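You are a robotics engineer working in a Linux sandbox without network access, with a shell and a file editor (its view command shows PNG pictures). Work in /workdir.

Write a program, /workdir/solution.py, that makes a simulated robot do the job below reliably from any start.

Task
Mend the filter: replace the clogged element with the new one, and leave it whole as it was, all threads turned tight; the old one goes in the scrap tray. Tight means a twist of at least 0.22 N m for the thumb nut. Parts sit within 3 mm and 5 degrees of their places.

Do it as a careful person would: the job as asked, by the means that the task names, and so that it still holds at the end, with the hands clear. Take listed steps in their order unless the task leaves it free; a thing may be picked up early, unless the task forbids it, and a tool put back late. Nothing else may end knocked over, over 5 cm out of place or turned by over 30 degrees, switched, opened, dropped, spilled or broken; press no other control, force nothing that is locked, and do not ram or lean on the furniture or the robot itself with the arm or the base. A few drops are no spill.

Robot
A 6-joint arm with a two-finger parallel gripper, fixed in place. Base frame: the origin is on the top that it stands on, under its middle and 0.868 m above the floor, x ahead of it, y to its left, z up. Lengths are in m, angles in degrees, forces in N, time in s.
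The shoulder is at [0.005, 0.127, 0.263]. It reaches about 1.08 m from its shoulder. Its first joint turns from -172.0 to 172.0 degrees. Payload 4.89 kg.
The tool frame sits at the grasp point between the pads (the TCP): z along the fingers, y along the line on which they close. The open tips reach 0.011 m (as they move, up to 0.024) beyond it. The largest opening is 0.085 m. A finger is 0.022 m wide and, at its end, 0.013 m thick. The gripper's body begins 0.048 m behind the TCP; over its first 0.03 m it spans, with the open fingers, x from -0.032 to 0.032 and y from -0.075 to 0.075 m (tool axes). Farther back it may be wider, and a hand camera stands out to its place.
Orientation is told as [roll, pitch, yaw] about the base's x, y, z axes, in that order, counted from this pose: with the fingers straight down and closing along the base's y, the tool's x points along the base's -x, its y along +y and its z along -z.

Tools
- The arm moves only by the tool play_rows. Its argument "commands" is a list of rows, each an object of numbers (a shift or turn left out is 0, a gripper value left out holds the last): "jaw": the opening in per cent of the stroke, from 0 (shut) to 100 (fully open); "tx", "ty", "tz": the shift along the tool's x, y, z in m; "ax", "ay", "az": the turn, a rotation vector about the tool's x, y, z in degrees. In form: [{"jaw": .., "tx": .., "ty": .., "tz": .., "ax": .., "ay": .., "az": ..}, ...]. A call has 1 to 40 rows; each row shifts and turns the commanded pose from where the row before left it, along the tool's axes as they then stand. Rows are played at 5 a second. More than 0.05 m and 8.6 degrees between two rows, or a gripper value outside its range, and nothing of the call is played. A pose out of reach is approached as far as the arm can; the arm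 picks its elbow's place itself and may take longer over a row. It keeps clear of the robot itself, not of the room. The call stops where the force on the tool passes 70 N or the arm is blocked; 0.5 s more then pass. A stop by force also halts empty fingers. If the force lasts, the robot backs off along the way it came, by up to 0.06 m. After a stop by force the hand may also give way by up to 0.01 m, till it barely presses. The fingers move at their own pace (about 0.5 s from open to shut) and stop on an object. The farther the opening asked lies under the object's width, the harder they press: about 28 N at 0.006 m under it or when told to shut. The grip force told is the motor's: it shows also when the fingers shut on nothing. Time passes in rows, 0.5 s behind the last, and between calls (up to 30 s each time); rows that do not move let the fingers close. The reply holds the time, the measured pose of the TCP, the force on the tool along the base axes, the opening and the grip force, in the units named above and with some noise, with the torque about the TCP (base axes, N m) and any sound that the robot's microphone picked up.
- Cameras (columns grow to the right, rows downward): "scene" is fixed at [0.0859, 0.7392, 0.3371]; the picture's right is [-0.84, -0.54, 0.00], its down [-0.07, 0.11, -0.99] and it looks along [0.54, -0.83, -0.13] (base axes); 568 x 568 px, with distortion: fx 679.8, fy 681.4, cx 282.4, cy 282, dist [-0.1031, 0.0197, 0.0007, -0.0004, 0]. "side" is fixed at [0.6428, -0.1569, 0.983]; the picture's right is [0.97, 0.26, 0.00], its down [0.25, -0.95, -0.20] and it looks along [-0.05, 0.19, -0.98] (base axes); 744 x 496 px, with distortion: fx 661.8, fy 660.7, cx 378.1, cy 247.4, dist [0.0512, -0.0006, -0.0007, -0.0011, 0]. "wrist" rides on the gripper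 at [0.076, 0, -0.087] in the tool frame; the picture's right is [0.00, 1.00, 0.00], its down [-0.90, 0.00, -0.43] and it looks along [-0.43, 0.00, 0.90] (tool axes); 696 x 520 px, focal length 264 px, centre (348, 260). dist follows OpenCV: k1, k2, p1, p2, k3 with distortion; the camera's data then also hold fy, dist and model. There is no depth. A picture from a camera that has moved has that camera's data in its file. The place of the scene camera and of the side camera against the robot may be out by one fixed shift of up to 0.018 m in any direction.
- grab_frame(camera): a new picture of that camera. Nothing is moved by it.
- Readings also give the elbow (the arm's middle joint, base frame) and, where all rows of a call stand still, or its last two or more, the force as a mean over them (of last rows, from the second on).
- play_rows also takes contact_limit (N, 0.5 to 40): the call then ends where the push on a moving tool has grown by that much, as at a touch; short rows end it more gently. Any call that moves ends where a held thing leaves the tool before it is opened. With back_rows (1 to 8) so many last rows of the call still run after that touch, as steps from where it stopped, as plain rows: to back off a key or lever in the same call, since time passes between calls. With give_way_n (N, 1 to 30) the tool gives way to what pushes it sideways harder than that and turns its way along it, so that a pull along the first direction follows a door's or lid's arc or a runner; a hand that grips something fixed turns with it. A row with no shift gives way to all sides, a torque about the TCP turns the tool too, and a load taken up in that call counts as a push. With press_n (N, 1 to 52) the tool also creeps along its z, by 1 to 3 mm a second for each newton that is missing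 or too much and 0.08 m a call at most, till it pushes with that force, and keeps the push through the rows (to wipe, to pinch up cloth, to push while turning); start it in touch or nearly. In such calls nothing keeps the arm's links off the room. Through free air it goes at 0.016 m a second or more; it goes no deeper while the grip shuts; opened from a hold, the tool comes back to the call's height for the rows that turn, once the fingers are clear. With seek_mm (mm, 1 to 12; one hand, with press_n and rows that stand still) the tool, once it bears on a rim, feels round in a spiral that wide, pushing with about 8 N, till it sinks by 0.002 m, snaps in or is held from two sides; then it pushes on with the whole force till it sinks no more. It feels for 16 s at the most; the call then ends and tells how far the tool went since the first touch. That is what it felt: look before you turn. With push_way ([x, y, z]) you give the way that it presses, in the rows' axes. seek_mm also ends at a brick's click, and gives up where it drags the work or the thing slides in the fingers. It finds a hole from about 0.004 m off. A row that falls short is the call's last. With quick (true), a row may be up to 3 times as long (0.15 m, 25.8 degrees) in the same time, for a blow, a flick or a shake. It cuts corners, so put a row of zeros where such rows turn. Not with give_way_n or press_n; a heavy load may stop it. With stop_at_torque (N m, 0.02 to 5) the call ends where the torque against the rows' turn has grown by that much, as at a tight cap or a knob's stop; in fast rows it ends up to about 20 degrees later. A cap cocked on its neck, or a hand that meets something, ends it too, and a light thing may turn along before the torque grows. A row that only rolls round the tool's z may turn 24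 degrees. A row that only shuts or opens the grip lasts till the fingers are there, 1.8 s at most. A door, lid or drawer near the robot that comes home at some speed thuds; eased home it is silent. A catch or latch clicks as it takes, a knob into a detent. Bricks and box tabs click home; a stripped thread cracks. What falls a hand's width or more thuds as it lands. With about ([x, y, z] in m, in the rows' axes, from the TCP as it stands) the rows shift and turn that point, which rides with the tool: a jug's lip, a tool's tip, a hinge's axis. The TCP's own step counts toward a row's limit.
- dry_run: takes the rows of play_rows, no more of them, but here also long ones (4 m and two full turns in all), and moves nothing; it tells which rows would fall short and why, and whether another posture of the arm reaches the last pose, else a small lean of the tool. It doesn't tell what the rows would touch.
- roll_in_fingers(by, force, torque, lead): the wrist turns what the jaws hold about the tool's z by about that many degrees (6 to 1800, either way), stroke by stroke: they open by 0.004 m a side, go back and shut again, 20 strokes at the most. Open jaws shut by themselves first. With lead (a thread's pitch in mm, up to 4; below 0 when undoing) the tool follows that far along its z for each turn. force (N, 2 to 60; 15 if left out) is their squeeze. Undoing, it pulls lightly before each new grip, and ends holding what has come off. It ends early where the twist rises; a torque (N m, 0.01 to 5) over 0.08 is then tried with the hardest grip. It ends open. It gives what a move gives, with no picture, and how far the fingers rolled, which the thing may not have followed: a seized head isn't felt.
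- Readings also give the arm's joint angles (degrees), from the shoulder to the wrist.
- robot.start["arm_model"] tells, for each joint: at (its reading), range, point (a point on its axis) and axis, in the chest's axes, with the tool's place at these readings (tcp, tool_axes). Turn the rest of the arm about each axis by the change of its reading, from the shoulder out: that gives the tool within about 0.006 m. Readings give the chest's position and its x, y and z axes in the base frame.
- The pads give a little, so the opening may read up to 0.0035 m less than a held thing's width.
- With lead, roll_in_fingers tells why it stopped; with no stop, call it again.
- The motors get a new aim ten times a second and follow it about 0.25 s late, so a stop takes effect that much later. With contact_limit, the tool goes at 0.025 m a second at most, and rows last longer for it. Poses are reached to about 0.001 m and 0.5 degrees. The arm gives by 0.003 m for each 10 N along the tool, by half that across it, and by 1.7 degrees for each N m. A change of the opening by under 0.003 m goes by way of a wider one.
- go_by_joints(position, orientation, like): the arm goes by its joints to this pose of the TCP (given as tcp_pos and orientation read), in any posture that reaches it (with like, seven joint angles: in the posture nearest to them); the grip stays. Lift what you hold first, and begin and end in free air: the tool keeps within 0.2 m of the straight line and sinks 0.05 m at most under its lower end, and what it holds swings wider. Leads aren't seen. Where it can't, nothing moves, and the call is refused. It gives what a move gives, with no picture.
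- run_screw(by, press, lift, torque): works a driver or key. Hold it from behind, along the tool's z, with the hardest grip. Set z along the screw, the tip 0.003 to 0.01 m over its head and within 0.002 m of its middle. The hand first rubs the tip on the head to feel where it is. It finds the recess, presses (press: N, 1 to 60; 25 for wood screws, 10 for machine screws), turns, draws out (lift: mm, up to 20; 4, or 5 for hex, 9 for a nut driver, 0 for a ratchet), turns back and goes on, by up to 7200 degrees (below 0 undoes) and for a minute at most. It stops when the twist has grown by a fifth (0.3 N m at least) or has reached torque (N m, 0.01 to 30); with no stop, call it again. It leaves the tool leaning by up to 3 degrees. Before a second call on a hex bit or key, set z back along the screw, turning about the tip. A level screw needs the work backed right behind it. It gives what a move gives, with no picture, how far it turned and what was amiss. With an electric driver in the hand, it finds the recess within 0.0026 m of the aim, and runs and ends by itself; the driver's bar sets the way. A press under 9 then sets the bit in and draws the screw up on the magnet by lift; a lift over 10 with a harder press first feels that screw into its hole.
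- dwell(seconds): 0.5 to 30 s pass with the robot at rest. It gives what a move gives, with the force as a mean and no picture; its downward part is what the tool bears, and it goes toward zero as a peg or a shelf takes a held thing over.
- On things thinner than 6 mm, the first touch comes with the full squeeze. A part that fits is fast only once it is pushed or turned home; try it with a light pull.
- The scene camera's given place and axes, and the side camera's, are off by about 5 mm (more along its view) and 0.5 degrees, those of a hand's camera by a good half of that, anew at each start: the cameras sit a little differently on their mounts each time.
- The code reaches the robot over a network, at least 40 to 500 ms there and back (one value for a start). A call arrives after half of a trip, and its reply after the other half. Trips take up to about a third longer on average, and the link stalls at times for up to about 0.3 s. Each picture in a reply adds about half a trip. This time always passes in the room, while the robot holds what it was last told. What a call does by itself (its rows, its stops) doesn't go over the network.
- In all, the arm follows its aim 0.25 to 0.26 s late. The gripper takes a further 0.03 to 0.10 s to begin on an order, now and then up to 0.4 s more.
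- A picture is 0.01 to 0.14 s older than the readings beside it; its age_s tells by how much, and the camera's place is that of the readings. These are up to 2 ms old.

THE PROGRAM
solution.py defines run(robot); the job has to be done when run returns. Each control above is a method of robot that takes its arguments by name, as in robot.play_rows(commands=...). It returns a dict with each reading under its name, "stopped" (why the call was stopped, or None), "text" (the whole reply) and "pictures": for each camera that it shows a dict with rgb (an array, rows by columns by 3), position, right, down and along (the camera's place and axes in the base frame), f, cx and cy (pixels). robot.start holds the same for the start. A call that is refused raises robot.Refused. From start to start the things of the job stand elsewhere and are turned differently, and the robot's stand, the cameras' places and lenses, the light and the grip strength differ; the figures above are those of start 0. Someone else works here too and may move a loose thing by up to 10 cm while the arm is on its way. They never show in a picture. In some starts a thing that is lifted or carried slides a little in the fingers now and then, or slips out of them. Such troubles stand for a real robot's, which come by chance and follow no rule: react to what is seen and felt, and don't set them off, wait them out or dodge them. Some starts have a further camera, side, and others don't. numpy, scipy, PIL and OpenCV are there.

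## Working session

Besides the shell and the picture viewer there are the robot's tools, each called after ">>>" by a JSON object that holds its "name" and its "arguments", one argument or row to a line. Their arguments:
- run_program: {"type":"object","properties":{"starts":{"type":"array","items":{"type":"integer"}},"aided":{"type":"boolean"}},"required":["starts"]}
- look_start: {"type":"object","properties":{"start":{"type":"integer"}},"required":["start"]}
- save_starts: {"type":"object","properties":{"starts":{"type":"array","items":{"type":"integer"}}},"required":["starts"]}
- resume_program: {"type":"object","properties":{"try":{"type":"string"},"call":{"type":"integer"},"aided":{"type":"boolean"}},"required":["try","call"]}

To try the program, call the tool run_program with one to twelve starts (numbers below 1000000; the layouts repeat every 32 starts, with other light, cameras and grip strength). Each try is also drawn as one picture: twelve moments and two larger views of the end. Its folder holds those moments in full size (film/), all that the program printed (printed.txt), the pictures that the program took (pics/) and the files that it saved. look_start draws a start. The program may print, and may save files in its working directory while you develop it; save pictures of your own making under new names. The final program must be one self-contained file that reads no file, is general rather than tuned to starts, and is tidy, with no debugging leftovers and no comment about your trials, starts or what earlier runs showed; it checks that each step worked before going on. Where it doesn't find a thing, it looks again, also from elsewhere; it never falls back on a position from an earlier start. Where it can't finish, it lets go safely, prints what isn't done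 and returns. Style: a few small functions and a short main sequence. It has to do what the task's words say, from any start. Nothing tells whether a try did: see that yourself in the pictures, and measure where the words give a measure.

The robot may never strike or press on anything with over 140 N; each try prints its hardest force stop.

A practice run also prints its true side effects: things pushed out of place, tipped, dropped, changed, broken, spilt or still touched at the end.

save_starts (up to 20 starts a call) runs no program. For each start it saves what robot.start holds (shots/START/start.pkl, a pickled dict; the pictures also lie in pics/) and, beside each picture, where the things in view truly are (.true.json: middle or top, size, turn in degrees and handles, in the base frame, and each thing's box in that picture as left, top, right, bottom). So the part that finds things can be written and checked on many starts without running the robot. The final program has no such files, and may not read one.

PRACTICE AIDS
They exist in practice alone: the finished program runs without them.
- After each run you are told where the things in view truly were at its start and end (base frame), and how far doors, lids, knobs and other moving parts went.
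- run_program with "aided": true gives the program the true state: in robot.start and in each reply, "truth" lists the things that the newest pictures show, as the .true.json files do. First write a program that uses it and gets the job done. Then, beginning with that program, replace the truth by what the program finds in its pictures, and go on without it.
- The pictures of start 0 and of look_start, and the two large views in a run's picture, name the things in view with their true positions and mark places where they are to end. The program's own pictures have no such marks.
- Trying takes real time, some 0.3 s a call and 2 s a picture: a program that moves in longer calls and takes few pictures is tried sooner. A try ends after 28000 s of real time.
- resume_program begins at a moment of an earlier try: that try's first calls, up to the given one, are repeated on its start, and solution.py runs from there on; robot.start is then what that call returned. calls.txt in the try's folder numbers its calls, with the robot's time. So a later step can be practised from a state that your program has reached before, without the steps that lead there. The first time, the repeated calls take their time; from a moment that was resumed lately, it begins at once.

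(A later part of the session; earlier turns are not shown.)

```bash
cd /workdir && cat src/a_head.py src/b_see.py
```

```text
"""Mend the filter: nut off, bowl off, swap the element, bowl on, nut on and tight."""
from collections import namedtuple
from contextlib import suppress

import cv2
import numpy as np
from scipy import ndimage
from scipy.spatial.transform import Rotation

UP = np.array([0., 0., 1.])
ANY_WAY, SIDEWAYS = np.eye(6), np.eye(6)[:2]
RANDOM = np.random.default_rng(0)

# Every part is a cylinder. Its pose is six numbers: its middle and the way to its top.
# seat: the height of its middle on the filter; grip: how far over its middle the pads bear.
Part = namedtuple('Part', 'name radius height seat grip colour')
NUT = Part('thumb nut', .017, .021, .1165, .0035, 'red')
BOWL = Part('bowl', .027, .066, .073, .014, 'blue')
OLD = Part('clogged element', .0203, .054, .067, .012, 'brown')
NEW = Part('new element', .0203, .054, .067, .012, 'pleats')
FILTER = Part('filter', .027, .127, NUT.seat, 0, 'red')  # all of it, placed by its nut
STUD_TOP, NUT_LOOSE, BASE_TOP, BASE_RADIUS = .117, .124, .045, .052
BANDS = -.0213, .0254  # the heights of the bowl's two blue bands over its middle
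TRAY_SIZE, TRAY_FLOOR, TRAY_RIM = np.array([.13, .1]), .004, .022
PITCH, TWIST = 1.25, .4  # the nut's thread in mm; the twist to give it in N m
NUT_DEPTH = .015  # how far beyond the TCP the nut's middle is while it is turned


class Trouble(Exception):
    """A step didn't work."""


class Lost(Trouble):
    """A thing wasn't found, from wherever it was looked for."""


def unit(v):
    return v / (np.linalg.norm(v, axis=-1, keepdims=True) + 1e-9)


def at(place, z):
    return np.array([place[0], place[1], z])


def upright(place, z):
    return np.r_[at(place, z), UP]


def half_height(part, poses):
    """How far a part reaches below its middle."""
    up = np.minimum(np.abs(poses[..., 5]), 1)
    return up * part.height / 2 + np.sqrt(1 - up ** 2) * part.radius


def circle(n):
    turn = np.arange(n) * 2 * np.pi / n
    return np.stack([np.cos(turn), np.sin(turn)], 1)


# ---------------------------------------------------------------- seeing

def colour_maps(rgb):
    """How much each pixel looks like each material, judged against the grey of the room."""
    rgb = cv2.GaussianBlur(rgb.astype(np.float32), (0, 0), .6)
    level = rgb.mean(2)
    grey = (np.ptp(rgb, axis=2) < .3 * level) & (level > np.percentile(level, 60))
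    r, g, b = np.moveaxis(rgb / np.median(rgb[grey], axis=0) + .04, 2, 0)
    light = np.log((r + g + b) / 3)
    warm, tint = (r - b) / (r + b), np.ptp([r, g, b], axis=0) / (r + g + b)
    redness = np.maximum(r - g - np.abs(g - b), 0)
    red = np.clip(redness / (r + g) / .2 - .4, 0, 1)
    pale = np.clip(2 - tint / .05, 0, 1) * np.clip(3 + light / .4, 0, 1)
    grain = np.abs(light - cv2.GaussianBlur(light, (0, 0), 1.5))
    maps = dict(light=light, seam=np.clip(grain / .03, 0, 1), red=red, redness=redness, pale=pale, blue=np.clip(-warm, 0, .4),
                brass=np.maximum(np.clip((g - b) / (g + b) / .2, 0, 1) * (r > g), rgb[..., 1] > 245),
                tray=np.clip((g - b) / (g + b) / .1 - 3, 0, 1) * (r > g),
                brown=np.clip(2 - np.abs(warm - .23) / .09, 0, 1) * np.clip(-light / .2, 0, 1) * (1 - red),
                pleats=cv2.erode(pale, np.ones((3, 3))) * np.clip(grain / .04 - .5, 0, 1))
    return {name: m.astype(np.float32) for name, m in maps.items()}


class View:
    """A picture, and the camera that took it."""

    def __init__(self, picture, shift=(0, 0, 0)):
        self.axes = np.array([picture[k] for k in ('right', 'down', 'along')])
        self.eye = picture['position'] + np.dot(shift, self.axes)
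        self.focal = np.array([picture['f'], picture.get('fy', picture['f'])])
        self.centre = np.array([picture['cx'], picture['cy']])
        rgb = picture['rgb']
        if picture.get('dist') is not None:
            lens = np.diag([*self.focal, 1.])
            lens[:2, 2] = self.centre
            rgb = cv2.undistort(rgb, lens, np.array(picture['dist'], float))
        self.maps = colour_maps(rgb)
        self.blurred = {}

    def project(self, points):
        q = (points - self.eye) @ self.axes.T
        return (q[..., :2] / np.maximum(q[..., 2:], .01) * self.focal + self.centre).astype(np.float32)

    def read(self, name, pixels, blur=0):
        if (name, blur) not in self.blurred:
            self.blurred[name, blur] = cv2.GaussianBlur(self.maps[name], (0, 0), blur + .01)
        return cv2.remap(self.blurred[name, blur], np.ascontiguousarray(pixels, np.float32), None, cv2.INTER_LINEAR)

    def places_of(self, name, heights):
        """Points at these heights behind pixels drawn by how much they show of a colour."""
        weight = self.maps[name].astype(float) ** 2 + 1e-9
        row, column = np.unravel_index(RANDOM.choice(weight.size, len(heights), p=weight.ravel() / weight.sum()), weight.shape)
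        rays = np.c_[(np.c_[column, row] - self.centre) / self.focal, np.ones(len(row))] @ self.axes
        return self.eye + rays * ((heights - self.eye[2]) / np.minimum(rays[:, 2], -.01))[:, None]


class Outline:
    """The outline in a view of a disc or a cylinder on a part's axis, for many poses at once."""

    def __init__(self, view, poses, blur, radius, *heights):
        ways = circle(12 if blur > 1 else 28)
        middle, axis = poses[:, None, :3], poses[:, None, 3:]
        side = unit(np.cross(axis, view.eye - middle + 1e-6))
        rim = radius * (ways[:, :1] * side + ways[:, 1:] * np.cross(axis, side))
        corners = view.project(np.concatenate([middle + h * axis + rim for h in heights], 1))
        self.middle = corners.mean(1, keepdims=True)
        if len(heights) > 1:
            corners = np.take_along_axis(corners, (corners @ ways.T.astype(np.float32)).argmax(1)[..., None], 1)
        edges = np.roll(corners, -1, 1) - corners
        self.points = np.concatenate([corners + t * edges for t in (.17, .5, .83)], 1)
        edges = np.tile(edges, (1, 3, 1))
        length = np.linalg.norm(edges, axis=2) + 1e-6
        normal = edges[..., ::-1] * np.float32([1, -1]) / length[..., None]
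        self.out = normal * np.sign((normal * (self.points - self.middle)).sum(2, keepdims=True))
        self.weight, self.view, self.blur = length / length.sum(1, keepdims=True), view, blur

    def mean(self, values):
        return (values * self.weight).sum(1)

    def beside(self, name, steps):
        return self.view.read(name, self.points + steps * (1 + self.blur) * self.out, self.blur)

    def step(self, name):
        return self.beside(name, -1) - self.beside(name, 1)

    def ridge(self, name):
        wide = 3 / (1 + self.blur / 4)
        return (self.beside(name, 0) - (self.beside(name, -wide) + self.beside(name, wide)) / 2) * (1 + self.blur / 2)

    def within(self, name, *shares):
        return np.mean([self.mean(self.view.read(name, self.middle + s * (self.points - self.middle))) for s in shares], 0)


def likeness(part, view, poses, blur):
    """From 0 to about 1: how well the part at each of these poses explains the picture."""
    def outline(radius, *heights):
        return Outline(view, poses, max(blur, part is NUT), radius, *heights)

    facing = (unit(view.eye - poses[:, :3]) * poses[:, 3:]).sum(1)
    top = part.height / 2
    if part is FILTER:
        below = poses - np.r_[UP, 0, 0, 0] * (NUT.seat - BOWL.seat)
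        return likeness(NUT, view, poses, blur) * np.sqrt(likeness(BOWL, view, below, blur))
    if part is NUT:
        knob, collar = outline(part.radius, top - .013, top - .001), outline(.009, -top, -top + .003)
        lid = Outline(view, poses, blur, .0152, top - .0005)
        inner = lid.beside('red', 4) ** 2
        seam = lid.mean(inner * lid.beside('seam', 0)) / (lid.mean(inner) + .05)
        brass = (1 - collar.within('red', .5, .85)) * (.4 + .6 * collar.within('brass', .5, .85))
        face = np.where(facing < .35, brass, knob.within('red', .15, .35, .55) ** 2 * (.55 + .65 * seam))
        edge = knob.mean(np.tanh(knob.step('redness') / .3) * (1 - knob.beside('red', 2.5)))
        return edge * (.1 + .4 * knob.within('red', .8) + .6 * face)
    if part is BOWL:
        bands = [outline(.0282, height) for height in BANDS]
        blue = [band.mean(np.tanh(band.ridge('blue') / .04)) for band in bands]
        dark = sum(band.mean(np.tanh(-band.ridge('light') / .2)) for band in bands)
        return np.sqrt(np.prod(np.maximum(blue, 1e-3), 0)) * (.7 + .3 * dark)
    end = np.sign(facing)[:, None, None] * top
    body, cap, hole = outline(part.radius, -top, top), outline(part.radius, end), outline(.01, end)
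    end_on = np.minimum(np.abs(facing) * 1.5, 1)
    bore = end_on * hole.mean(np.tanh(-hole.step('light') / .6))
    if part is OLD:
        return body.mean(body.step('brown')) * body.within('brown', .5, .8) * (1 + .3 * bore)
    edges = sum(o.mean(np.tanh(np.abs(o.step('light')) / .1)) for o in (body, cap)) / 2
    return edges * body.within('pale', .7, .9) * (.3 + bore + 1.5 * (1 - end_on) * body.within('pleats', .3, .6))


def refine(part, views, poses, spread, ways=ANY_WAY):
    """Improve the best of these poses by ever smaller random steps; gives a pose and its likeness."""
    def score(poses, size):
        blurs = [round(min(3, size * v.focal[0] / np.linalg.norm(v.eye - poses[0, :3]) / 2)) for v in views]
        sunk = np.clip(half_height(part, poses) - poses[:, 2] - .006, 0, .01) / .01
        return np.mean([likeness(part, v, poses, blur) for v, blur in zip(views, blurs)], 0) * (1 - sunk)

    poses = np.atleast_2d(poses)
    for size in np.geomspace(spread, .0002, 16):
        poses = poses[np.argsort(-score(poses, size))[:max(3, int(size * 2e4))]]
        steps = RANDOM.normal(size=(len(poses), max(20, 300 // len(poses)), len(ways))) @ ways * size
        steps[:, 0] = 0
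        tried = poses[:, None] + steps * np.repeat([.7, 30], 3)
        tried[..., 3:] = unit(tried[..., 3:])
        scores = score(tried.reshape(-1, 6), size).reshape(len(poses), -1)
        poses = tried[np.arange(len(poses)), scores.argmax(1)]
    return poses[scores.max(1).argmax()], scores.max()


def spot_filter(view, count=8000):
    """The likeliest pose of the whole filter in one picture, and its likeness."""
    places = view.places_of(FILTER.colour, np.full(count, FILTER.seat))
    places = places[np.linalg.norm(places, axis=1) < 1.1]
    return refine(FILTER, [view], np.c_[places, np.tile(UP, (len(places), 1))], .004, SIDEWAYS)


def spot(part, views, guesses, reach=.4, trust=1, count=12000):
    """The likeliest pose of a part, at one of the guesses or anywhere within reach of the first, and its likeness."""
    seeds = [np.atleast_2d(guesses)]
    for view in views:
        axes = np.c_[RANDOM.normal(size=(count, 2)), RANDOM.choice([0, 0, 0, 0, 1e3, -1e3], count)]
        poses = np.c_[np.zeros((count, 3)), unit(axes)]
        raised = RANDOM.choice([0, 0, 0, .02, .05, part.seat], count) * RANDOM.random(count)
        poses[:, :3] = view.places_of(part.colour, half_height(part, poses) + raised)
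        poses[:, :2] += RANDOM.normal(size=(count, 2)) * part.radius * .7
        seeds.append(poses[np.linalg.norm(poses[:, :2] - seeds[0][0, :2], axis=1) < reach])
    guessed, found = refine(part, views, seeds[0], .006), refine(part, views, np.vstack(seeds), .006)
    pose, score = settle(part, views, *(guessed if guessed[1] * trust > found[1] else found))
    return (lid_end(views, pose) if part is BOWL else pose), score


def settle(part, views, pose, score):
    """Prefer a pose in which the part rests plainly, if that explains the views about as well."""
    level = unit(at(pose[3:], 0) + 1e-6)
    rests = [(np.r_[at(pose, part.height / 2), way * UP], SIDEWAYS) for way in (1, -1)]
    rests += [(np.r_[at(pose, part.radius), way * level], ANY_WAY[[0, 1, 3, 4]]) for way in (1, -1)]
    if part is NUT:
        rests.append((np.array([[*at(pose, .0138), *way * .67, .74] for way in circle(36)]), SIDEWAYS))
    raised = pose[2] > part.height / 2 + .02
    if raised:
        rests = [(upright(pose, pose[2]), ANY_WAY[:3])]
    rest = max((refine(part, views, guess, .003, ways) for guess, ways in rests), key=lambda fit: fit[1])
    pose, score = rest if rest[1] > .88 * score else (pose, score)
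    axis = unit(pose[3:] * ([0, 0, 1] if abs(pose[5]) > (.99 if raised else .97) else [1, 1, 0] if abs(pose[5]) < .2 else 1))
    return np.r_[pose[:3], axis * (np.copysign(1, axis[2]) if part in (OLD, NEW) else 1)], score


def end_for_end(pose):
    """The other pose of the bowl that puts its bands in the same places."""
    return np.r_[pose[:3] + sum(BANDS) * pose[3:], -pose[3:]]


def lid_end(views, pose):
    """Tell the bowl's ends apart by its clear rim and the hole in its lid; on the filter the lid is up."""
    if pose[2] > BOWL.seat - .01:
        return pose if pose[5] > 0 else end_for_end(pose)
    fit, _ = refine(BOWL, views, pose, .002, ANY_WAY[:3])
    poses, signs = np.array([fit, end_for_end(fit)]), 0
    for view in views:
        hole, body = Outline(view, poses, 0, .0045, .031), Outline(view, poses, 0, .0272, -.033, .031)
        signs += hole.mean(np.tanh(hole.step('light') / .05)) / 2 - body.mean(np.tanh(body.step('light') / .05))
    best = poses[signs.argmax()]
    return np.r_[at(best, pose[2]), best[3:]]
```

```bash
cd /workdir && cat src/c_bench.py src/d_arm.py
```

```text
class Bench:
    """The bench around the filter in cells of 2 mm: how clear each is, and how near to the brink."""

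    def __init__(self, origin, views):
        steps = np.arange(-200, 200) * .002
        self.cells = at(origin, 0) + np.stack([*np.meshgrid(steps, steps, indexing='ij'), np.zeros((400, 400))], 2)
        self.bare = np.any([self.bare_in(view) for view in views], 0)
        self.clearance = ndimage.distance_transform_edt(self.bare) * .002
        pale = np.max([view.read('pale', view.project(self.cells)) for view in views], 0)
        self.brink = cv2.GaussianBlur(1 - pale, (0, 0), 40)

    def bare_in(self, view):
        """The widest stretch of pale, even surface."""
        pixels = view.project(self.cells)
        light = cv2.medianBlur(view.read('light', pixels), 3)
        edges = np.abs(light - cv2.GaussianBlur(light, (0, 0), 1.5)) > .035
        even = ndimage.binary_opening((view.read('pale', pixels) > .5) & ~edges, iterations=2)
        patches, _ = ndimage.label(even)
        return patches == np.argmax(np.bincount(patches.ravel(), np.ravel(even)))

    def index(self, points):
        cell = np.clip(((points - self.cells[0, 0]) / .002).round().astype(int), 0, 399)
        return cell[..., 0], cell[..., 1]

    def tray_in(self, view):
        """The corners of the yellow tray, or None."""
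        cells = self.cells + TRAY_RIM * UP
        patches, _ = ndimage.label(ndimage.binary_closing(view.read('tray', view.project(cells)) > .5))
        for patch in np.argsort(-np.bincount(patches.ravel())[1:])[:3]:
            box = cv2.minAreaRect(cells[patches == patch + 1][:, :2].astype(np.float32))
            if np.abs(np.sort(box[1])[::-1] - TRAY_SIZE).max() < .015:
                return cv2.boxPoints(box)


# ---------------------------------------------------------------- moving

SHOULDER, CAMERA = np.array([.06, 0, .263]), np.array([.076, 0, -.087])
# The ways the tool may point to look at something, and the ways to hold a part: its pose in the tool's axes.
LEANS = np.array([np.r_[way * np.sin(lean), -np.cos(lean)] for lean in np.radians(range(0, 50, 5)) for way in circle(12)])
HOLDS = np.array([[x, 0, z, np.sin(pitch), 0, -np.cos(pitch)] for pitch in np.radians(range(-140, 141, 10))
                  for x in (0, -.007, .007) for z in (.01, .013, .016, .019)])
# Balls that stand for the hand (x, y, z, radius), and how far each goes out with the fingers.
HAND = np.array([[x, y * .006, .0165, .006, y] for x in (-.006, .006) for y in (-1, 1)]
                + [[0, y * out, z, r, y] for out, z, r in ((.008, -.005, .012), (.016, -.035, .016)) for y in (-1, 1)]
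                + [[0, y * .053, -.065, .022, 0] for y in (-1, 1)]
                + [[0, 0, -.085, .04, 0], [0, 0, -.16, .045, 0], [.076, 0, -.1, .03, 0], [-.06, 0, -.1, .03, 0]])
Posture = namedtuple('Posture', 'pan lift stretch link wrist')


def posture(tcp, along):
    """How the arm stands with the tool at these places, pointing these ways."""
    hub = tcp - .242 * along - SHOULDER
    pan = np.arctan2(hub[..., 1], hub[..., 0]) - np.arcsin(np.minimum(.134 / np.hypot(hub[..., 0], hub[..., 1]), 1))
    left = np.stack([-np.sin(pan), np.cos(pan), 0 * pan], -1)
    link = unit(np.cross(left, along))
    forearm = hub + .1 * link - .134 * left
    stretch = np.linalg.norm(forearm, axis=-1)
    lift = np.arccos(forearm[..., 2] / stretch) - np.arccos(np.clip((stretch ** 2 + .027) / .85 / stretch, -1, 1))
    wrist = np.stack([hub, hub + .1 * link, forearm], -2) + SHOULDER
    return Posture(np.degrees(pan), np.degrees(lift), stretch, link, wrist)


def tool_axes(tcp, along, roll):
    """The tool's axes where it points along a way and its last joint reads roll."""
    link, roll = posture(tcp, along).link, np.radians(roll)[..., None]
    x = np.cos(roll) * link + np.sin(roll) * np.cross(along, link)
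    return np.stack([x, np.cross(along, x), along], -1)


def roll_of(tcp, axes):
    link = posture(tcp, axes[..., 2]).link
    return np.degrees(np.arctan2(-(axes[..., 1] * link).sum(-1), (axes[..., 0] * link).sum(-1)))


def carried(hold, tcp, axes):
    """The pose of a part that is held so."""
    return np.concatenate([tcp + axes @ hold[:3], axes @ hold[3:]], -1)


def hands(holds, pose):
    """For each hold and each turn about the part's axis: the TCP and tool axes that give it this pose."""
    def frame(axis, side):
        return np.stack(np.broadcast_arrays(np.cross(side, axis), side, axis), -1)

    side = unit(np.cross(pose[3:], UP + 1e-3))
    sides = circle(24) @ [side, np.cross(pose[3:], side)]
    axes = frame(pose[3:], sides) @ frame(holds[:, 3:], [0, 1, 0]).transpose(0, 2, 1)[:, None]
    return pose[:3] - (axes @ holds[:, None, :3, None])[..., 0], axes


class Arm:
    """Moves by poses in the base frame, and keeps track of the commanded pose."""

    def __init__(self, robot):
        self.robot, self.blocked_at = robot, []
        self.call('dwell', seconds=.5)
        self.aim = self.tcp, self.axes

    def call(self, name, **arguments):
        try:
            reply = getattr(self.robot, name)(**arguments)
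        except self.robot.Refused as refusal:
            raise Trouble(refusal)
        self.tcp, self.gap, self.reply = np.array(reply['tcp_pos']), reply['finger_gap'], reply
        self.axes = Rotation.from_euler('xyz', reply['orientation'], degrees=True).as_matrix() * [-1, 1, -1]
        return reply['stopped'] or ''.join(key for key in reply if key.startswith('out of reach'))

    def rows(self, poses, step):
        tcp, axes = self.aim
        for next_tcp, next_axes in poses:
            turn = Rotation.from_matrix(axes.T @ next_axes).as_rotvec(degrees=True)
            count = int(max(np.linalg.norm(next_tcp - tcp) / step, np.linalg.norm(turn) / 8.5)) + 1
            for _ in range(count):
                yield dict(zip(('tx', 'ty', 'tz', 'ax', 'ay', 'az'), (np.r_[(next_tcp - tcp) @ axes, turn] / count).tolist()))
                axes = axes @ Rotation.from_rotvec(turn / count, degrees=True).as_matrix()
            tcp = next_tcp

    def follow(self, poses, step=.035, **options):
        """Go through these poses; False where a touch ended it first."""
        rows, poses = list(self.rows(poses, step)), [self.aim, *poses]
        for first in range(0, len(rows), 40):
            stopped = self.feel('play_rows', commands=rows[first:first + 40], **options)
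            if 'as much as was asked' in stopped:
                return False
            if 'blocked' in stopped:
                self.back_out(poses)
            if stopped:
                raise Trouble(stopped)
        tcp, axes = poses[-1]
        miss = Rotation.from_matrix(axes.T @ self.axes)
        self.aim = tcp + .3 * (self.tcp - tcp), axes @ (miss ** .3).as_matrix()
        return True

    def back_out(self, poses):
        """Go back the way the arm came, and remember how it stood when it met something."""
        self.blocked_at.append(self.reply['joint angles'][:2])
        reached = np.argmin([np.linalg.norm(tcp - self.tcp) + np.linalg.norm(axes - self.axes) / 5 for tcp, axes in poses])
        self.feel('play_rows', commands=list(self.rows(poses[:max(reached, 1)][::-1], .025))[:40])

    def shift(self, by, **options):
        return self.follow([(self.aim[0] + by, self.aim[1])], **options)

    def lower(self, z, force):
        """Feel down to this height; False where a touch ended it first."""
        return self.shift((z - self.aim[0][2]) * UP, step=.004, contact_limit=force)

    def open_to(self, gap):
        self.call('play_rows', commands=[{'jaw': min(100, gap / .00085)}, {}])

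    def feel(self, name, **arguments):
        """A call in which the hand finds its own way; tells why it stopped."""
        stopped = self.call(name, **arguments)
        self.aim = self.tcp, self.axes
        return stopped

    def seat(self):
        """Press down lightly and feel round, till what is held has sunk home."""
        self.feel('play_rows', commands=[{}] * 8, press_n=8, seek_mm=4, push_way=(-UP @ self.axes).tolist())
```

```bash
cd /workdir && cat src/e_job.py
```

```text
# ---------------------------------------------------------------- the job

FAINT, LIKELY, SEEN = .18, .25, .4  # likenesses: enough on the filter, worth a closer look, enough anywhere


def over(value, limit):
    return np.maximum(value - limit, 0)


def opening(part):
    return 2 * part.radius + .022


def holds_of(part):
    return HOLDS - np.c_[part.grip * HOLDS[:, 3:], np.zeros((len(HOLDS), 3))]


def is_upright(part, poses):
    """An element is the same either way up."""
    return (np.abs(poses[..., 5]) if part in (OLD, NEW) else poses[..., 5]) > .98


def attitudes(part, place):
    """The poses in which a part can rest at a place: upright, upside down, and lying in eight directions."""
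    poses = np.c_[np.tile(place, (10, 1)), np.vstack([UP, -UP, np.c_[circle(8), np.zeros(8)]])]
    poses[:, 2] += half_height(part, poses)
    return poses


class Job:
    """What the robot knows of the bench, and the things it can do there."""

    def __init__(self, robot):
        self.arm = Arm(robot)
        self.camera_shift = np.zeros(3)
        self.filter = self.bench = self.tray = self.held = None
        self.where, self.fallen = {}, set()
        self.seats = {part: part.seat for part in (NUT, BOWL, OLD, NEW)}  # the nut's follows its turns

    # -- keeping clear of things

    def obstacles(self, but):
        """Upright cylinders (x, y, radius, top) for the bench, the filter, the tray's walls and the parts."""
        found = [[0, 0, 9, 0], [*self.filter[:2], BASE_RADIUS, BASE_TOP]]
        for part, pose in self.where.items():
            for end in (-1, 1) if part is not but else ():
                place = pose[:3] + end * pose[3:] * part.height / 4
                found.append([*place[:2], part.radius, pose[2] + half_height(part, pose)])
        if self.tray is not None:
            for a, b in zip(self.tray, np.roll(self.tray, 1, 0)):
                found += [[*place, .004, TRAY_RIM] for place in np.linspace(a, b, 7, endpoint=False)]
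        return np.array(found + [[*self.filter[:2], .004, STUD_TOP]])

    def overlaps(self, tcp, axes, gap, but=None):
        """By how much each piece of hand, wrist and load reaches into each obstacle: sideways, and from above."""
        balls = HAND[:, :3] + np.outer(HAND[:, 4], [0, gap / 2, 0])
        places = [tcp[..., None, :] + balls @ np.swapaxes(axes, -1, -2), posture(tcp, axes[..., 2]).wrist]
        wide = tall = np.r_[HAND[:, 3], .06, .06, .06]
        if self.held:
            part, hold = self.held
            load = carried(hold, tcp, axes)
            places.append(load[..., None, :3])
            wide, tall = np.r_[wide, part.radius + .005], np.r_[tall, half_height(part, load).max()]
        places, things = np.concatenate(places, -2).astype(np.float32), self.obstacles(but).astype(np.float32)
        room = np.hypot(places[..., :1] - things[:, 0], places[..., 1:2] - things[:, 1]) - things[:, 2]
        clutter = self.bench.clearance[self.bench.index(places)] if self.bench else np.ones(places.shape[:-1])
        room = np.concatenate([room, clutter[..., None]], -1)
        return wide[:, None] - room, np.r_[things[:, 3], .03] + tall[:, None] - places[..., 2:]

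    def strain(self, tcp, axes):
        """How awkward these poses are for the arm; over 5 is out of the question."""
        along = axes[..., 2]
        arm, raised = posture(tcp, along), posture(tcp * [1, 1, 0] + .19 * UP, along)
        lean, roll = np.degrees(np.arccos(np.clip(-along[..., 2], -1, 1))), np.abs(roll_of(tcp, axes))
        # The elbow juts out to the left, where no camera looks: keep it in the lane that leads to the filter.
        home, lift = posture(at(self.filter, .15), -UP), np.minimum(arm.lift, raised.lift)
        lane = over((arm.pan - home.pan + 180) % 360 - 180, 2 + .35 * over(lift, 12)) + over(-lift, 1)
        joints = np.stack([arm.pan, arm.lift], -1)
        blocked = sum(over((joints - met) @ unit(np.subtract(met, home[:2])), -3) for met in self.arm.blocked_at)
        reach = 10 * over(np.maximum(arm.stretch, raised.stretch), .785) + over(.22, np.minimum(arm.stretch, raised.stretch))
        return lean / 50 + roll / 500 + over(lean, 55) + over(roll, 150) + lane / 3 + blocked + 100 * reach

    def costs(self, part, pose, holds=None):
        """For each hold, the best way of the hand to have a part at this pose: cost, TCP and tool axes."""
        holds = holds_of(part) if holds is None else holds
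        tcp, axes = hands(holds, pose)
        cost = self.strain(tcp, axes)
        fit = cost < max(5, cost.min() + 1)
        sideways, down = self.overlaps(tcp[fit], axes[fit], opening(part), but=part)
        bumps = np.minimum(sideways + .004, down + .003)[:, :len(HAND) + 3].clip(0).max(1)
        cost[fit] += 800 * bumps[:, :-1].max(1) + 30 * bumps[:, -1]
        cost[~fit] += 100
        best = np.arange(len(holds)), cost.argmin(1)
        return cost[best], tcp[best], axes[best]

    def travel(self, tcp, axes):
        """Rise clear of everything, cross over and stop at this pose or above it."""
        ends = [np.r_[p, a[:, 2], roll_of(p, a)] for p, a in (self.arm.aim, (tcp, axes))]
        count = int(max(np.abs(ends[1] - ends[0]) / np.repeat([.025, .12, 7.5], [3, 3, 1]))) + 2
        way = np.linspace(*ends, count)
        places, turns = way[:, :3], tool_axes(way[:, :3], unit(way[:, 3:6]), way[:, 6])
        sideways, down = self.overlaps(places, turns, self.arm.gap, but=self.held and self.held[0])
        rise = np.where(sideways > -.012, down + .012, 0).max((1, 2)).clip(0)
        places[:, 2] = ndimage.maximum_filter1d(places[:, 2] + rise, 3)
        self.arm.follow(list(zip(places, turns)))

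    # -- looking

    def picture(self):
        picture = self.arm.robot.grab_frame(camera='wrist')['pictures']['wrist']
        if self.held:  # what is held rides with the camera, so keep the two in step whatever the readings' noise
            picture = dict(picture, position=self.arm.tcp + self.arm.axes @ CAMERA)
        return View(picture, self.camera_shift)

    def look(self, point, distance, rolls=(-80, 80), aside=.04):
        """Pictures of a point from several sides, with the hand this far from it."""
        views = []
        if self.arm.gap < .08:
            self.arm.open_to(1)
        for roll in sorted(rolls, reverse=bool(roll_of(*self.arm.aim) > 0)):
            axes = tool_axes(point - distance * LEANS, LEANS, np.full(len(LEANS), roll))
            tcp = point - distance * LEANS + aside * axes[..., 0]
            best = self.strain(tcp, axes).argmin()
            self.travel(tcp[best], axes[best])
            views.append(self.picture())
        return views

    def swing(self, bearing):
        """Face a bearing with the upper arm upright, so that the elbow sweeps the least room."""
        now = np.arctan2(*(self.arm.tcp - SHOULDER)[1::-1])
        turns = np.linspace(now, bearing, int(abs(bearing - now) / .1) + 2)
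        places = SHOULDER + np.c_[.505 * np.cos(turns), .505 * np.sin(turns), np.full(len(turns), .08)]
        rolls = np.linspace(roll_of(*self.arm.aim), -15, len(turns))
        self.arm.follow(list(zip(places, tool_axes(places, np.tile(-UP, (len(turns), 1)), rolls))))

    def find_filter(self):
        """Take hints from the fixed cameras, and let the hand's camera decide."""
        hints = sorted((spot_filter(View(p)) for p in self.arm.robot.start['pictures'].values()), key=lambda hint: -hint[1])
        places = [pose[:3] for pose, score in hints if score > .06] + [self.arm.tcp]
        bearings = [np.arctan2(*(place - SHOULDER)[1::-1]) for place in places]
        for bearing in bearings + [bearings[-1] + turn for turn in (-.25, -.5, -.75, .25, .5, .75)]:
            self.swing(bearing)
            pose, score = spot_filter(self.picture())
            if score > .1:
                self.swing(np.arctan2(*(pose[:3] - SHOULDER)[1::-1]))
                return at(pose, 0)
        raise Lost('the filter is not to be seen')

    def calibrate(self):
        """See the nut from three sides: that gives the filter's axis and how the camera sits on the hand."""
        views = self.look(at(self.filter, NUT.seat), .035, (-85, 0, 85), aside=0)
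        fits = [refine(NUT, [view], self.where[NUT], .006, ANY_WAY[:3]) for view in views]
        if min(score for _, score in fits) < SEEN:
            raise Trouble('the thumb nut is not on the filter')
        rule = np.vstack([np.c_[np.eye(3)[:, :2], -view.axes.T] for view in views])
        found = np.linalg.lstsq(rule, np.hstack([pose[:3] - NUT.seat * UP for pose, _ in fits]), rcond=None)[0]
        self.set_filter(found)
        self.camera_shift += found[2:]

    def set_filter(self, place):
        self.filter = at(place, 0)
        self.where.update({part: upright(place, part.seat) for part in (NUT, BOWL, OLD)})

    def survey(self):
        self.set_filter(self.find_filter())
        self.travel(at(self.filter, .3), self.arm.aim[1])
        self.set_filter(spot_filter(self.picture())[0])
        self.calibrate()
        views = self.look(self.filter, .3, (-85, 85), aside=0)
        self.bench = Bench(self.filter, views)
        self.find_tray(views)
        self.where[NEW] = spot(NEW, views, upright(self.filter + .1, NEW.height / 2))[0]
        return True

    def lookouts(self, first):
        """Places to look from: over a first guess, then over the filter and along the bench."""
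        ahead = unit(at(self.filter - SHOULDER, 0))
        return [at(first, 0)] + [self.filter + far * ahead for far in (0, .15, -.15, .3)]

    def find_tray(self, views=()):
        for place in self.lookouts(self.filter if self.tray is None else self.tray.mean(0)):
            for corners in map(self.bench.tray_in, views):
                if corners is not None:
                    self.tray = corners
                    return
            views = self.look(place, .22)
        raise Lost('the scrap tray is not to be seen')

    def leads(self, part):
        """Where a part may be: where it was left, then wherever something like it shows from higher up."""
        yield self.where[part]
        for place in self.lookouts(self.where[part]):
            pose, score = spot(part, self.look(place, .26), upright(place, .03))
            if score > LIKELY:
                yield pose

    def sight(self, part, guess):
        """Look from close by; the part may also be caught anywhere on the stud."""
        caught = upright(self.filter, part.seat + .02) + RANDOM.normal(size=(4000, 6)) * [.005, .005, .015, .2, .2, 0]
        caught[:, 3:] = unit(caught[:, 3:])
        pose, score = spot(part, self.look(guess[:3], .11), np.vstack([guess, caught]),
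                           reach=.15, trust=1.3 if self.on_filter(guess) else 1)
        if part is BOWL and part not in self.fallen and pose[3:] @ self.where[part][3:] < -.7:
            pose = end_for_end(pose)  # it is still the way round that it was left
        return pose, score

    def find(self, part):
        """The part's pose. A faint likeness will do only where the part is expected."""
        for lead in self.leads(part):
            pose, score = self.sight(part, lead)
            if score > LIKELY and np.linalg.norm(pose[:3] - lead[:3]) > .03:
                pose, score = self.sight(part, pose)
            unmoved = np.linalg.norm(pose[:3] - self.where[part][:3]) < .015
            if score > (FAINT if self.on_filter(pose) else LIKELY if unmoved else SEEN):
                self.where[part] = self.resting(part, pose)
                return self.where[part]
        raise Lost(f'the {part.name} is not to be seen')

    # -- where things are to go

    def on_filter(self, pose):
        return np.linalg.norm(pose[:2] - self.filter[:2]) < .015 and pose[2] > BASE_TOP

    def in_tray(self, pose, margin=0):
        return cv2.pointPolygonTest(self.tray, pose[:2].tolist(), True) > margin

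    def seated(self, part, pose):
        return np.linalg.norm((pose - upright(self.filter, self.seats[part])) / [.007, .007, .009, .15, .15, 1]) < 1

    def parked(self, part, pose):
        return is_upright(part, pose) and pose[2] < part.height / 2 + .005 and np.linalg.norm(pose[:3] - self.filter) > .075

    def scrapped(self, part, pose):
        self.find_tray([self.picture()])
        return self.in_tray(pose, .015) and pose[2] - half_height(part, pose) < TRAY_FLOOR + .008

    def resting(self, part, pose):
        """Heights are known better than they are seen: take that of what the part stands or lies on."""
        if self.seated(part, pose):
            return upright(self.filter, self.seats[part])
        height = TRAY_FLOOR * self.in_tray(pose) + half_height(part, pose)
        leaning = .01 < abs(pose[5]) < .99
        return pose if leaning or pose[2] > height + .007 else np.r_[at(pose, height), pose[3:]]

    def free_places(self, part, near, count):
        """Bare places on the bench with room for the fingers, close by and well away from the brink, and their costs."""
        places = self.bench.cells[::4, ::4].reshape(-1, 3)
        things = self.obstacles(part)[1:]
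        room = (np.linalg.norm(places[:, None, :2] - things[:, :2], axis=2) - things[:, 2]).min(1)
        room = np.minimum(room, self.bench.clearance[self.bench.index(places)])
        tcp, along = places + .05 * UP, np.tile(-UP, (len(places), 1))
        cost = (100 * over(part.radius + .03, room) + 4 * np.linalg.norm(places[:, :2] - near[:2], axis=1)
                + 3 * self.bench.brink[self.bench.index(places)] + .05 * RANDOM.random(len(places))
                + self.strain(tcp, tool_axes(tcp, along, np.zeros(len(places)))))
        for _ in range(count):
            best = cost.argmin()
            yield places[best], cost[best]
            cost += 100 * (np.linalg.norm(places - places[best], axis=1) < .05)

    def on_bench(self, part, near):
        """Poses to leave a part in, each with a demerit: the cost of its place and of the moves left to stand it up."""
        places, dear = zip(*self.free_places(part, near, 4))
        poses = np.vstack([attitudes(part, place) for place in places])
        dear = np.repeat(dear, len(poses) // len(places))
        cost = np.array([self.costs(part, pose)[0] for pose in poses])
        left = dear + np.where(is_upright(part, poses), 0, 1e3)
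        for _ in range(2):
            left = np.minimum(left, dear + 1 + (cost + (cost + left[:, None]).min(0)).min(1))
        return list(zip(poses, left))

    def goals(self, part, pose, goal):
        """Where to take a part next. One that doesn't stand upright is stood up on the bench first."""
        if goal == 'tray':
            return [(pose, 0) for pose in attitudes(part, at(self.tray.mean(0), TRAY_FLOOR))]
        if goal == 'filter' and is_upright(part, pose) and pose[2] < part.height / 2 + .03:
            return [(upright(self.filter, self.seats[part]), 0)]
        return self.on_bench(part, pose)

    # -- handling

    def pick(self, part, pose, goals):
        """Grip a part in the way that best suits both its pose and one of the goals."""
        cost, tcp, axes = self.costs(part, pose)
        cost += np.min([self.costs(part, goal)[0] + demerit for goal, demerit in goals], 0)
        best = (cost + 30 * np.hypot(HOLDS[:, 0], HOLDS[:, 2] - .01) + .02 * RANDOM.random(len(cost))).argmin()
        hold, tcp, axes = holds_of(part)[best], tcp[best], axes[best]
        self.arm.open_to(opening(part))
        self.travel(tcp, axes)
        seen, score = (pose, 1) if self.on_filter(pose) else refine(part, [self.picture()], pose, .003, SIDEWAYS)
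        if score < LIKELY:
            raise Trouble(f'the {part.name} has moved')
        self.arm.follow([(at(tcp + (seen - pose)[:3], self.arm.aim[0][2]), axes)])
        if not self.arm.lower(tcp[2], 5) and self.arm.tcp[2] > tcp[2] + .004:
            raise Trouble(f'something is in the way of the fingers at the {part.name}')
        hold = np.r_[(seen[:3] - self.arm.tcp) @ self.arm.axes * [1, 0, 1], hold[3:]]
        self.arm.open_to(0)
        if abs(self.arm.gap - 2 * part.radius) > .004:
            raise Trouble(f'the fingers missed the {part.name}')
        self.held = part, hold
        if self.on_filter(goals[0][0]):
            self.correct_hold(axes[:, 0], -.005, .005)

    def screw(self, way, until, **options):
        """Turn the nut stroke by stroke, with the fingers kept level with it, till that stops for the reason given."""
        self.arm.open_to(opening(NUT))
        for _ in range(6):
            tcp = at(self.filter, self.seats[NUT] + NUT_DEPTH)
            if np.linalg.norm(self.arm.tcp - tcp) > .015:
                self.travel(tcp, tool_axes(tcp, -UP, np.array(0)))
            self.arm.follow([(tcp, tool_axes(tcp, -UP, roll_of(*self.arm.aim)))], step=.004, contact_limit=8)
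            stopped = self.arm.feel('roll_in_fingers', by=1800 * way, lead=PITCH * way, **options)
            travel = self.arm.reply.get('fingers rolled', 0) / 360 * PITCH / 1000
            self.seats[NUT] = np.clip(self.seats[NUT] - travel, NUT.seat, NUT_LOOSE)
            if stopped:
                break
        if until not in stopped:
            raise Trouble(stopped or 'the thumb nut turns without end')

    def unscrew(self):
        self.screw(-1, 'come off', force=25)
        self.seats[NUT] = NUT_LOOSE
        self.held = NUT, np.array([0, 0, NUT_DEPTH + .003, 0, 0, -1])

    def holding(self):
        return self.held and self.arm.gap > self.held[0].radius

    def load(self):
        """The pose of the held part."""
        if not self.holding():
            raise Trouble(f'the {self.held[0].name} has slipped out')
        return carried(self.held[1], self.arm.tcp, self.arm.axes)

    def correct_hold(self, way, least, most):
        """See how far the held part has gone along a way in the fingers; believe it within these limits."""
        (part, hold), view = self.held, self.picture()
        seen, score = refine(part, [view], self.load(), .004, np.r_[way, 0, 0, 0][None])
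        gone = (seen - self.load())[:3] @ way
        if score > SEEN and least < gone < most:
            self.held = part, hold + np.r_[gone * way @ self.arm.axes, 0, 0, 0]

    def draw_off(self):
        """Draw the held part straight up and gently, if it is on the stud."""
        rise = STUD_TOP + .012 + half_height(self.held[0], self.load()) - self.load()[2]
        if self.on_filter(self.load()) and not self.arm.shift(max(rise, 0) * UP, step=.005, contact_limit=20):
            if self.held[0] is NUT:
                self.seats[NUT] = NUT_LOOSE - PITCH / 1000  # its thread has caught
            raise Trouble(f'the {self.held[0].name} is stuck on the filter')

    def insert(self, goal):
        """Feel the held part down over the stud, and check that it has gone home."""
        self.correct_hold(-UP, .0015, .015)
        self.arm.shift(at(goal - self.load(), 0))
        self.arm.lower(self.arm.tcp[2] + (goal - self.load())[2] - .012, 4)
        self.arm.seat()
        (part, hold), short = self.held, (self.load() - goal)[2]
        if part is BOWL and short > OLD.height - .01:
            self.held = part, hold * [1, 1, 1, -1, -1, -1]  # it stands on the element, so its lid is down
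        if short > (.003 if part is NUT else .015):
            raise Trouble(f'the {part.name} does not go down')

    def put(self, goals):
        """Carry the held part to the best of the goals, feel it down there and let go."""
        part, hold = self.held
        plans = [(*self.costs(part, goal, hold[None]), goal, demerit) for goal, demerit in goals]
        _, (tcp,), (axes,), goal, _ = min(plans, key=lambda plan: plan[0][0] + plan[4])
        self.draw_off()
        self.travel(tcp, axes)
        if self.on_filter(goal):
            self.insert(goal)
        elif not self.arm.lower(tcp[2] - .012, 4) and (self.load() - goal)[2] > .015:
            raise Trouble(f'something is in the way of the {part.name}')
        self.let_go()

    def let_go(self):
        gap = self.arm.gap + .02
        if self.held:
            (part, hold), self.held = self.held, None
            self.where[part], gap = carried(hold, self.arm.tcp, self.arm.axes), opening(part)
        self.arm.open_to(gap)
        self.arm.shift(UP * max(.02, .15 - self.arm.tcp[2]))

    def recover(self):
        """After a trouble: set down what is still held, and get the hand clear."""
        with suppress(Trouble):
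            if self.holding():
                return self.put(self.on_bench(self.held[0], self.arm.tcp))
        with suppress(Trouble):
            if self.holding():
                self.arm.lower(.02, 4)
            elif self.held:
                self.fallen.add(self.held[0])
        with suppress(Trouble):
            self.let_go()
            self.arm.call('dwell', seconds=2)

    def attempts(self, step, *arguments):
        """Repeat a step till it finds its work done."""
        for _ in range(10):
            try:
                if step(*arguments):
                    return
            except Lost:
                raise
            except Trouble as trouble:
                print(f'Trying again: {trouble}')
                self.recover()
        raise Trouble('too many attempts')

    def bring(self, part, goal):
        """True if a part is seen at the 'bench', the 'tray' or the 'filter'; else move it that way."""
        pose = self.find(part)
        there = dict(bench=self.parked, tray=self.scrapped, filter=self.seated)[goal](part, pose)
        if there and (goal == 'bench' or part not in self.fallen):
            return True
        self.fallen.discard(part)
        goals = self.goals(part, pose, goal)
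        if part is NUT and self.on_filter(pose) and self.seats[NUT] < NUT_LOOSE:
            self.unscrew()
        else:
            self.pick(part, pose, goals)
        self.put(goals)

    def tighten(self):
        """Screw the nut down till the wrist feels the twist; True if it went all the way and is seen there."""
        if not self.bring(NUT, 'filter'):
            return False
        self.screw(1, 'torque asked', force=20, torque=TWIST)
        self.let_go()
        if self.seats[NUT] < NUT.seat + .002:
            return self.seated(NUT, self.find(NUT))
        print('The nut is tight too soon: seating the parts anew.')
        for move in (NUT, 'bench'), (BOWL, 'bench'), (NEW, 'bench'), (NEW, 'filter'), (BOWL, 'filter'):
            self.attempts(self.bring, *move)


def run(robot):
    job = Job(robot)
    steps = [('finding the things', job.survey),
             ('taking the nut off', job.bring, NUT, 'bench'),
             ('taking the bowl off', job.bring, BOWL, 'bench'),
             ('scrapping the clogged element', job.bring, OLD, 'tray'),
             ('fitting the new element', job.bring, NEW, 'filter'),
             ('fitting the bowl', job.bring, BOWL, 'filter'),
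             ('fitting and tightening the nut', job.tighten),
             ('checking the scrap tray', job.bring, OLD, 'tray')]
    for done, (_, *step) in enumerate(steps):
        try:
            job.attempts(*step)
        except Trouble as trouble:
            job.recover()
            return print(f'Stopped: {trouble}. Not done:', ', '.join(step[0] for step in steps[done:]))
    job.let_go()
    print('The filter is mended.')
```

```bash
cd /workdir && ls runs/028_start156 && grep -n "" runs/028_start156/log.txt | sed -n '1,5p' | cut -c1-250; grep -nE "^ *(15[5-9]|16[0-6]|21[7-9]|22[0-6]|27[3-9]|28[01]) " runs/028_start156/log.txt | cut -c1-330; cat dev/harness.py | head -120
```

```text
calls.txt
f003.json
f006.json
f008.json
f010.json
f012.json
f014.json
f016.json
f018.json
f020.json
f038.json
f040.json
f042.json
f044.json
f047.json
f057.json
f059.json
f061.json
f063.json
f076.json
f078.json
f080.json
f082.json
f083.json
f098.json
f100.json
f102.json
f104.json
f105.json
f118.json
f120.json
f121.json
f123.json
f125.json
f128.json
f132.json
f134.json
f142.json
f144.json
f146.json
f148.json
f151.json
f155.json
f157.json
f168.json
f170.json
f173.json
f183.json
f185.json
f188.json
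f193.json
f195.json
f198.json
f208.json
f210.json
f213.json
f217.json
f219.json
f230.json
f232.json
f235.json
f245.json
f247.json
f249.json
f251.json
f254.json
f264.json
f266.json
f269.json
f273.json
f275.json
f283.json
f285.json
f287.json
f289.json
f292.json
f296.json
f298.json
f306.json
f308.json
f321.json
f323.json
f325.json
f327.json
f328.json
film
film.png
log.txt
pics
printed.txt
solution.py
1: 1 dwel {'seconds': 0.5} 0 t 1.1 [0.2875, 0.4635, 0.3223] [0.0, 0.0, 0.0] F [-0.3, -0.2, -0.9] 0.0 gap 0.0854 j [48.8, 3.5, 48.7]   
2:FIT spot_filter filter [] [0.025, 0.7] 0.66 
3:FIT spot_filter filter [] [0.433, 0.754] 0.06 
4:FIT spot_filter filter [] [0.023, 0.697] 0.5 
5: 2 play  13 t 10.9 [0.036, 0.5055, 0.342] [-0.3, -0.2, 92.7] F [-0.6, 0.1, 0.6] 0.01 gap 0.0854 j [77.5, 1.2, -15.2]   
169: 156 play  8 t 551.9 [0.0134, 0.7002, 0.1845] [-0.2, -0.2, 90.1] F [-0.6, 0.4, -1.0] -0.02 gap 0.0541 j [82.8, 34.8, -7.3]   
171: 158 play  1 t 553.1 [0.0193, 0.7033, 0.1859] [-0.2, -0.2, 90.0] F [0.6, -0.4, -0.3] -0.01 gap 0.0541 j [82.4, 35.0, -7.5]   
172: 159 play {'contact_limit': 4} 26 t 555.9 [0.0184, 0.7033, 0.1517] [-0.2, -0.2, 90.0] F [0.6, 0.5, 0.8] -0.01 gap 0.0541 j [82.4, 37.5, -7.6]   stopped in row 11: the force on the tool changed by as much as was asked; the commanded po
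173: 160 play {'press_n': 8, 'seek_mm': 4, 'push_way': [0.0034906514152237317, 0.003490630148980776, 0.9999878153526973]} 8 t 573.1 [0.0255, 0.7086, 0.1499] [1.2, -0.4, 90.8] F [-2.1, 0.2, 6.7] -0.02 gap 0.0541 j [81.6, 38.0, -9.3]   
176: 161 play {'contact_limit': 20} 8 t 577.4 [0.0272, 0.7073, 0.1845] [0.6, -0.3, 91.0] F [-1.1, 0.0, -0.2] 0.01 gap 0.0541 j [81.6, 35.5, -9.3]   
177: 162 play  8 t 579.6 [0.115, 0.6213, 0.0964] [-0.5, -0.1, 75.1] F [0.4, -0.4, -0.3] 0.0 gap 0.0541 j [72.9, 33.5, -2.1]   
178: 163 play {'contact_limit': 4} 14 t 582.7 [0.1127, 0.6234, 0.058] [-0.5, 0.0, 75.1] F [-0.4, -0.7, 0.7] 0.01 gap 0.0541 j [73.0, 37.5, -2.0]   stopped in row 13: the force on the tool changed by as much as was asked; the commanded po
179: 164 play  2 t 583.9 [0.1127, 0.6234, 0.058] [-0.5, 0.0, 75.1] F [-0.5, -0.3, 0.1] 0.01 gap 0.0762 j [73.0, 37.5, -2.0]   
180: 165 play  3 t 585.1 [0.1129, 0.6216, 0.1532] [-0.5, -0.1, 75.1] F [0.3, -0.1, 0.5] -0.01 gap 0.0762 j [72.9, 28.3, -2.2]   
182: 166 play  2 t 586.3 [0.1127, 0.6218, 0.1535] [-0.5, -0.1, 75.1] F [0.7, -0.3, 0.0] 0.02 gap 0.0853 j [72.9, 28.3, -2.1]   
239: 218 play  8 t 715.2 [0.0156, 0.7025, 0.1835] [0.4, -0.2, 90.1] F [-0.3, -0.5, -0.7] 0.01 gap 0.0551 j [82.5, 35.1, -7.6]   
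241: 220 play  1 t 716.4 [0.0164, 0.7032, 0.1838] [0.4, -0.2, 90.1] F [0.0, -0.2, 0.0] 0.02 gap 0.0551 j [82.4, 35.0, -7.7]   
242: 221 play {'contact_limit': 4} 26 t 717.9 [0.0179, 0.7028, 0.1755] [0.4, -0.2, 90.1] F [-0.6, -0.2, -0.5] 0.01 gap 0.0551 j [82.4, 35.7, -7.7]   stopped in row 4: the force on the tool changed by as much as was asked; the commanded pos
243: 222 play {'press_n': 8, 'seek_mm': 4, 'push_way': [0.003490651415223732, -0.006981217765734763, 0.9999695385116514]} 8 t 721.6 [0.0148, 0.7023, 0.1516] [-0.2, -0.1, 90.0] F [-0.9, -0.1, -0.2] 0.03 gap 0.0551 j [82.7, 37.3, -7.3]   stopped in row 8: it sank and bears again, or is held from two sides; the commanded pose i
246: 223 play {'contact_limit': 20} 7 t 725.5 [0.0143, 0.7023, 0.1856] [-0.2, -0.2, 90.0] F [0.5, 0.2, -0.2] 0.0 gap 0.0551 j [82.8, 34.9, -7.3]   
247: 224 play  8 t 727.7 [0.1123, 0.6212, 0.0996] [0.1, 0.0, 74.9] F [-0.2, -1.2, 0.0] -0.02 gap 0.0551 j [72.7, 33.1, -2.3]   
248: 225 play {'contact_limit': 4} 14 t 730.9 [0.1127, 0.6227, 0.0574] [0.0, 0.0, 74.9] F [-0.6, 0.6, 0.5] 0.01 gap 0.0551 j [72.8, 37.5, -2.3]   stopped in row 12: the force on the tool changed by as much as was asked; the commanded po
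249: 226 play  2 t 732.1 [0.1127, 0.6227, 0.0574] [0.0, 0.0, 74.9] F [0.5, 0.1, 0.0] 0.02 gap 0.0758 j [72.8, 37.5, -2.3]   
301: 274 play  8 t 848.9 [0.0161, 0.7022, 0.1879] [0.0, -0.2, 90.0] F [-0.3, 0.3, 0.1] -0.01 gap 0.0542 j [82.6, 34.9, -7.5]   
303: 276 play  1 t 850.1 [0.017, 0.7009, 0.1873] [0.1, -0.2, 89.9] F [0.5, -0.4, -0.7] 0.05 gap 0.0542 j [82.5, 34.8, -7.4]   
304: 277 play {'contact_limit': 4} 26 t 854.9 [0.0167, 0.7008, 0.1137] [0.1, -0.2, 89.9] F [-0.9, -0.6, 0.5] 0.01 gap 0.0542 j [82.5, 40.0, -7.4]   stopped in row 21: the force on the tool changed by as much as was asked; the commanded po
305: 278 play {'press_n': 8, 'seek_mm': 4, 'push_way': [0.003490651415223732, -0.0017453177327606355, 0.9999923845803573]} 8 t 858.2 [0.0158, 0.7001, 0.099] [0.2, 0.0, 89.9] F [-0.2, -0.2, 0.4] 0.01 gap 0.0542 j [82.5, 41.3, -7.4]   stopped in row 8: it sank and bears again, or is held from two sides; the commanded pose i
306: 279 play  2 t 859.4 [0.0158, 0.7001, 0.0989] [0.1, 0.0, 89.9] F [0.8, 0.1, 0.7] -0.03 gap 0.0765 j [82.5, 41.3, -7.4]   
307: 280 play  2 t 860.4 [0.0152, 0.7022, 0.1506] [0.1, 0.0, 89.9] F [0.9, -0.7, -0.1] -0.04 gap 0.0765 j [82.6, 37.3, -7.3]   
310: 281 play  2 t 861.6 [0.0152, 0.7023, 0.1504] [0.1, 0.0, 89.9] F [-0.1, 0.0, -0.4] -0.03 gap 0.085 j [82.6, 37.4, -7.3]   


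# ======== dev harness
import pickle, time, traceback, json as _json
LOG = open('log.txt', 'w', buffering=1)
def log(*a): print(*a, file=LOG)
TN = {'thumb nut': NUT, 'filter bowl': BOWL, 'clogged element': OLD, 'element': NEW}
TRUTH = {}; PICS = []; CALLS = [0]
def mm(v): return np.round(np.asarray(v) * 1000, 1).tolist()
def r3(v): return np.round(np.asarray(v, float), 3).tolist()
class Proxy:
    def __init__(s, r): s.r = r; s.start = r.start; s.Refused = r.Refused; s.note(r.start)
    def note(s, r):
        for t in r.get('truth') or []:
            if t['name'] in TN and 'centre' in t: TRUTH[TN[t['name']]] = t
    def __getattr__(s, name):
        def f(**k):
            r = getattr(s.r, name)(**k); CALLS[0] += 1; s.note(r)
            if name == 'grab_frame':
                p = r['pictures'][k['camera']]; PICS.append(CALLS[0])
                _json.dump(dict(shift=list(JOB[0].camera_shift) if JOB else None, truth=[t for t in r.get('truth') or [] if t['name'] in TN]), open(f'f{CALLS[0]:03d}.json', 'w'))
            else:
                log(f' {CALLS[0]}', name[:4], {a: b for a, b in k.items() if a != 'commands'} or '', len(k.get('commands', [])), 't', r['time'], r['tcp_pos'], r['orientation'], 'F', r['force'], r['ft_torque'][2], 'gap', r['finger_gap'], 'j', [r['joint angles'][i] for i in (0, 1, 6)], r.get('heard', ''), r.get('fingers rolled', ''), (r['stopped'] or '')[:90])
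            return r
        return f
JOB = []
def tr(part, pose):
    t = TRUTH.get(part)
    return f"err {mm(pose[:3] - t['centre'])} tilt {np.degrees(np.arccos(np.clip(pose[5], -1, 1))):.0f}/{t['tilt']}" if t else ''
_spot = spot
def spot(part, views, guess, **k):
    t = time.time(); pose, score = _spot(part, views, guess, **k)
    log('SPOT', part.name, PICS[-len(views):], r3(pose), round(float(score), 2), tr(part, pose), f'{time.time() - t:.0f}s'); return pose, score
_refine = refine
def refine(part, views, poses, spread, ways=ANY_WAY):
    pose, score = _refine(part, views, poses, spread, ways)
    import sys
    who = sys._getframe(1).f_code.co_name
    if who in ('pick', 'correct_hold', 'spot_filter', 'calibrate', 'sighted'):
        log('FIT', who, part.name, PICS[-1:], mm(pose[:3] - np.atleast_2d(poses)[0, :3]) if who != 'spot_filter' else r3(pose[:2]), round(float(score), 2), tr(part, pose))
    return pose, score
def wrap(name, show):
    f = getattr(Job, name)
    def g(self, *a, **k):
        if not JOB: JOB.append(self)
        try: r = f(self, *a, **k)
        except Trouble as e: log('TROUBLE in', name, str(e)[:100]); raise
        log(name.upper(), show(self, a, r)); return r
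    setattr(Job, name, g)
wrap('survey', lambda s, a, r: (r3(s.filter), 'shift', mm(s.camera_shift), tr(NUT, s.where[NUT])))
wrap('find_filter', lambda s, a, r: r3(r))
wrap('pick', lambda s, a, r: (LAST.insert(0, a[0]) or a[0].name, s.arm.reply['orientation'], 'hold', r3(s.held[1]), tr(a[0], carried(s.held[1], s.arm.tcp, s.arm.axes))))
wrap('put', lambda s, a, r: (r3(s.where[LAST[0]]), s.arm.reply['orientation']))
LAST = []
wrap('unscrew', lambda s, a, r: (LAST.insert(0, NUT),))
wrap('bring', lambda s, a, r: (a[0].name, a[1], r))
wrap('tighten', lambda s, a, r: r)
_run = run
def run(robot):
    try: _run(Proxy(robot))
    except Exception: log(traceback.format_exc()); raise
```

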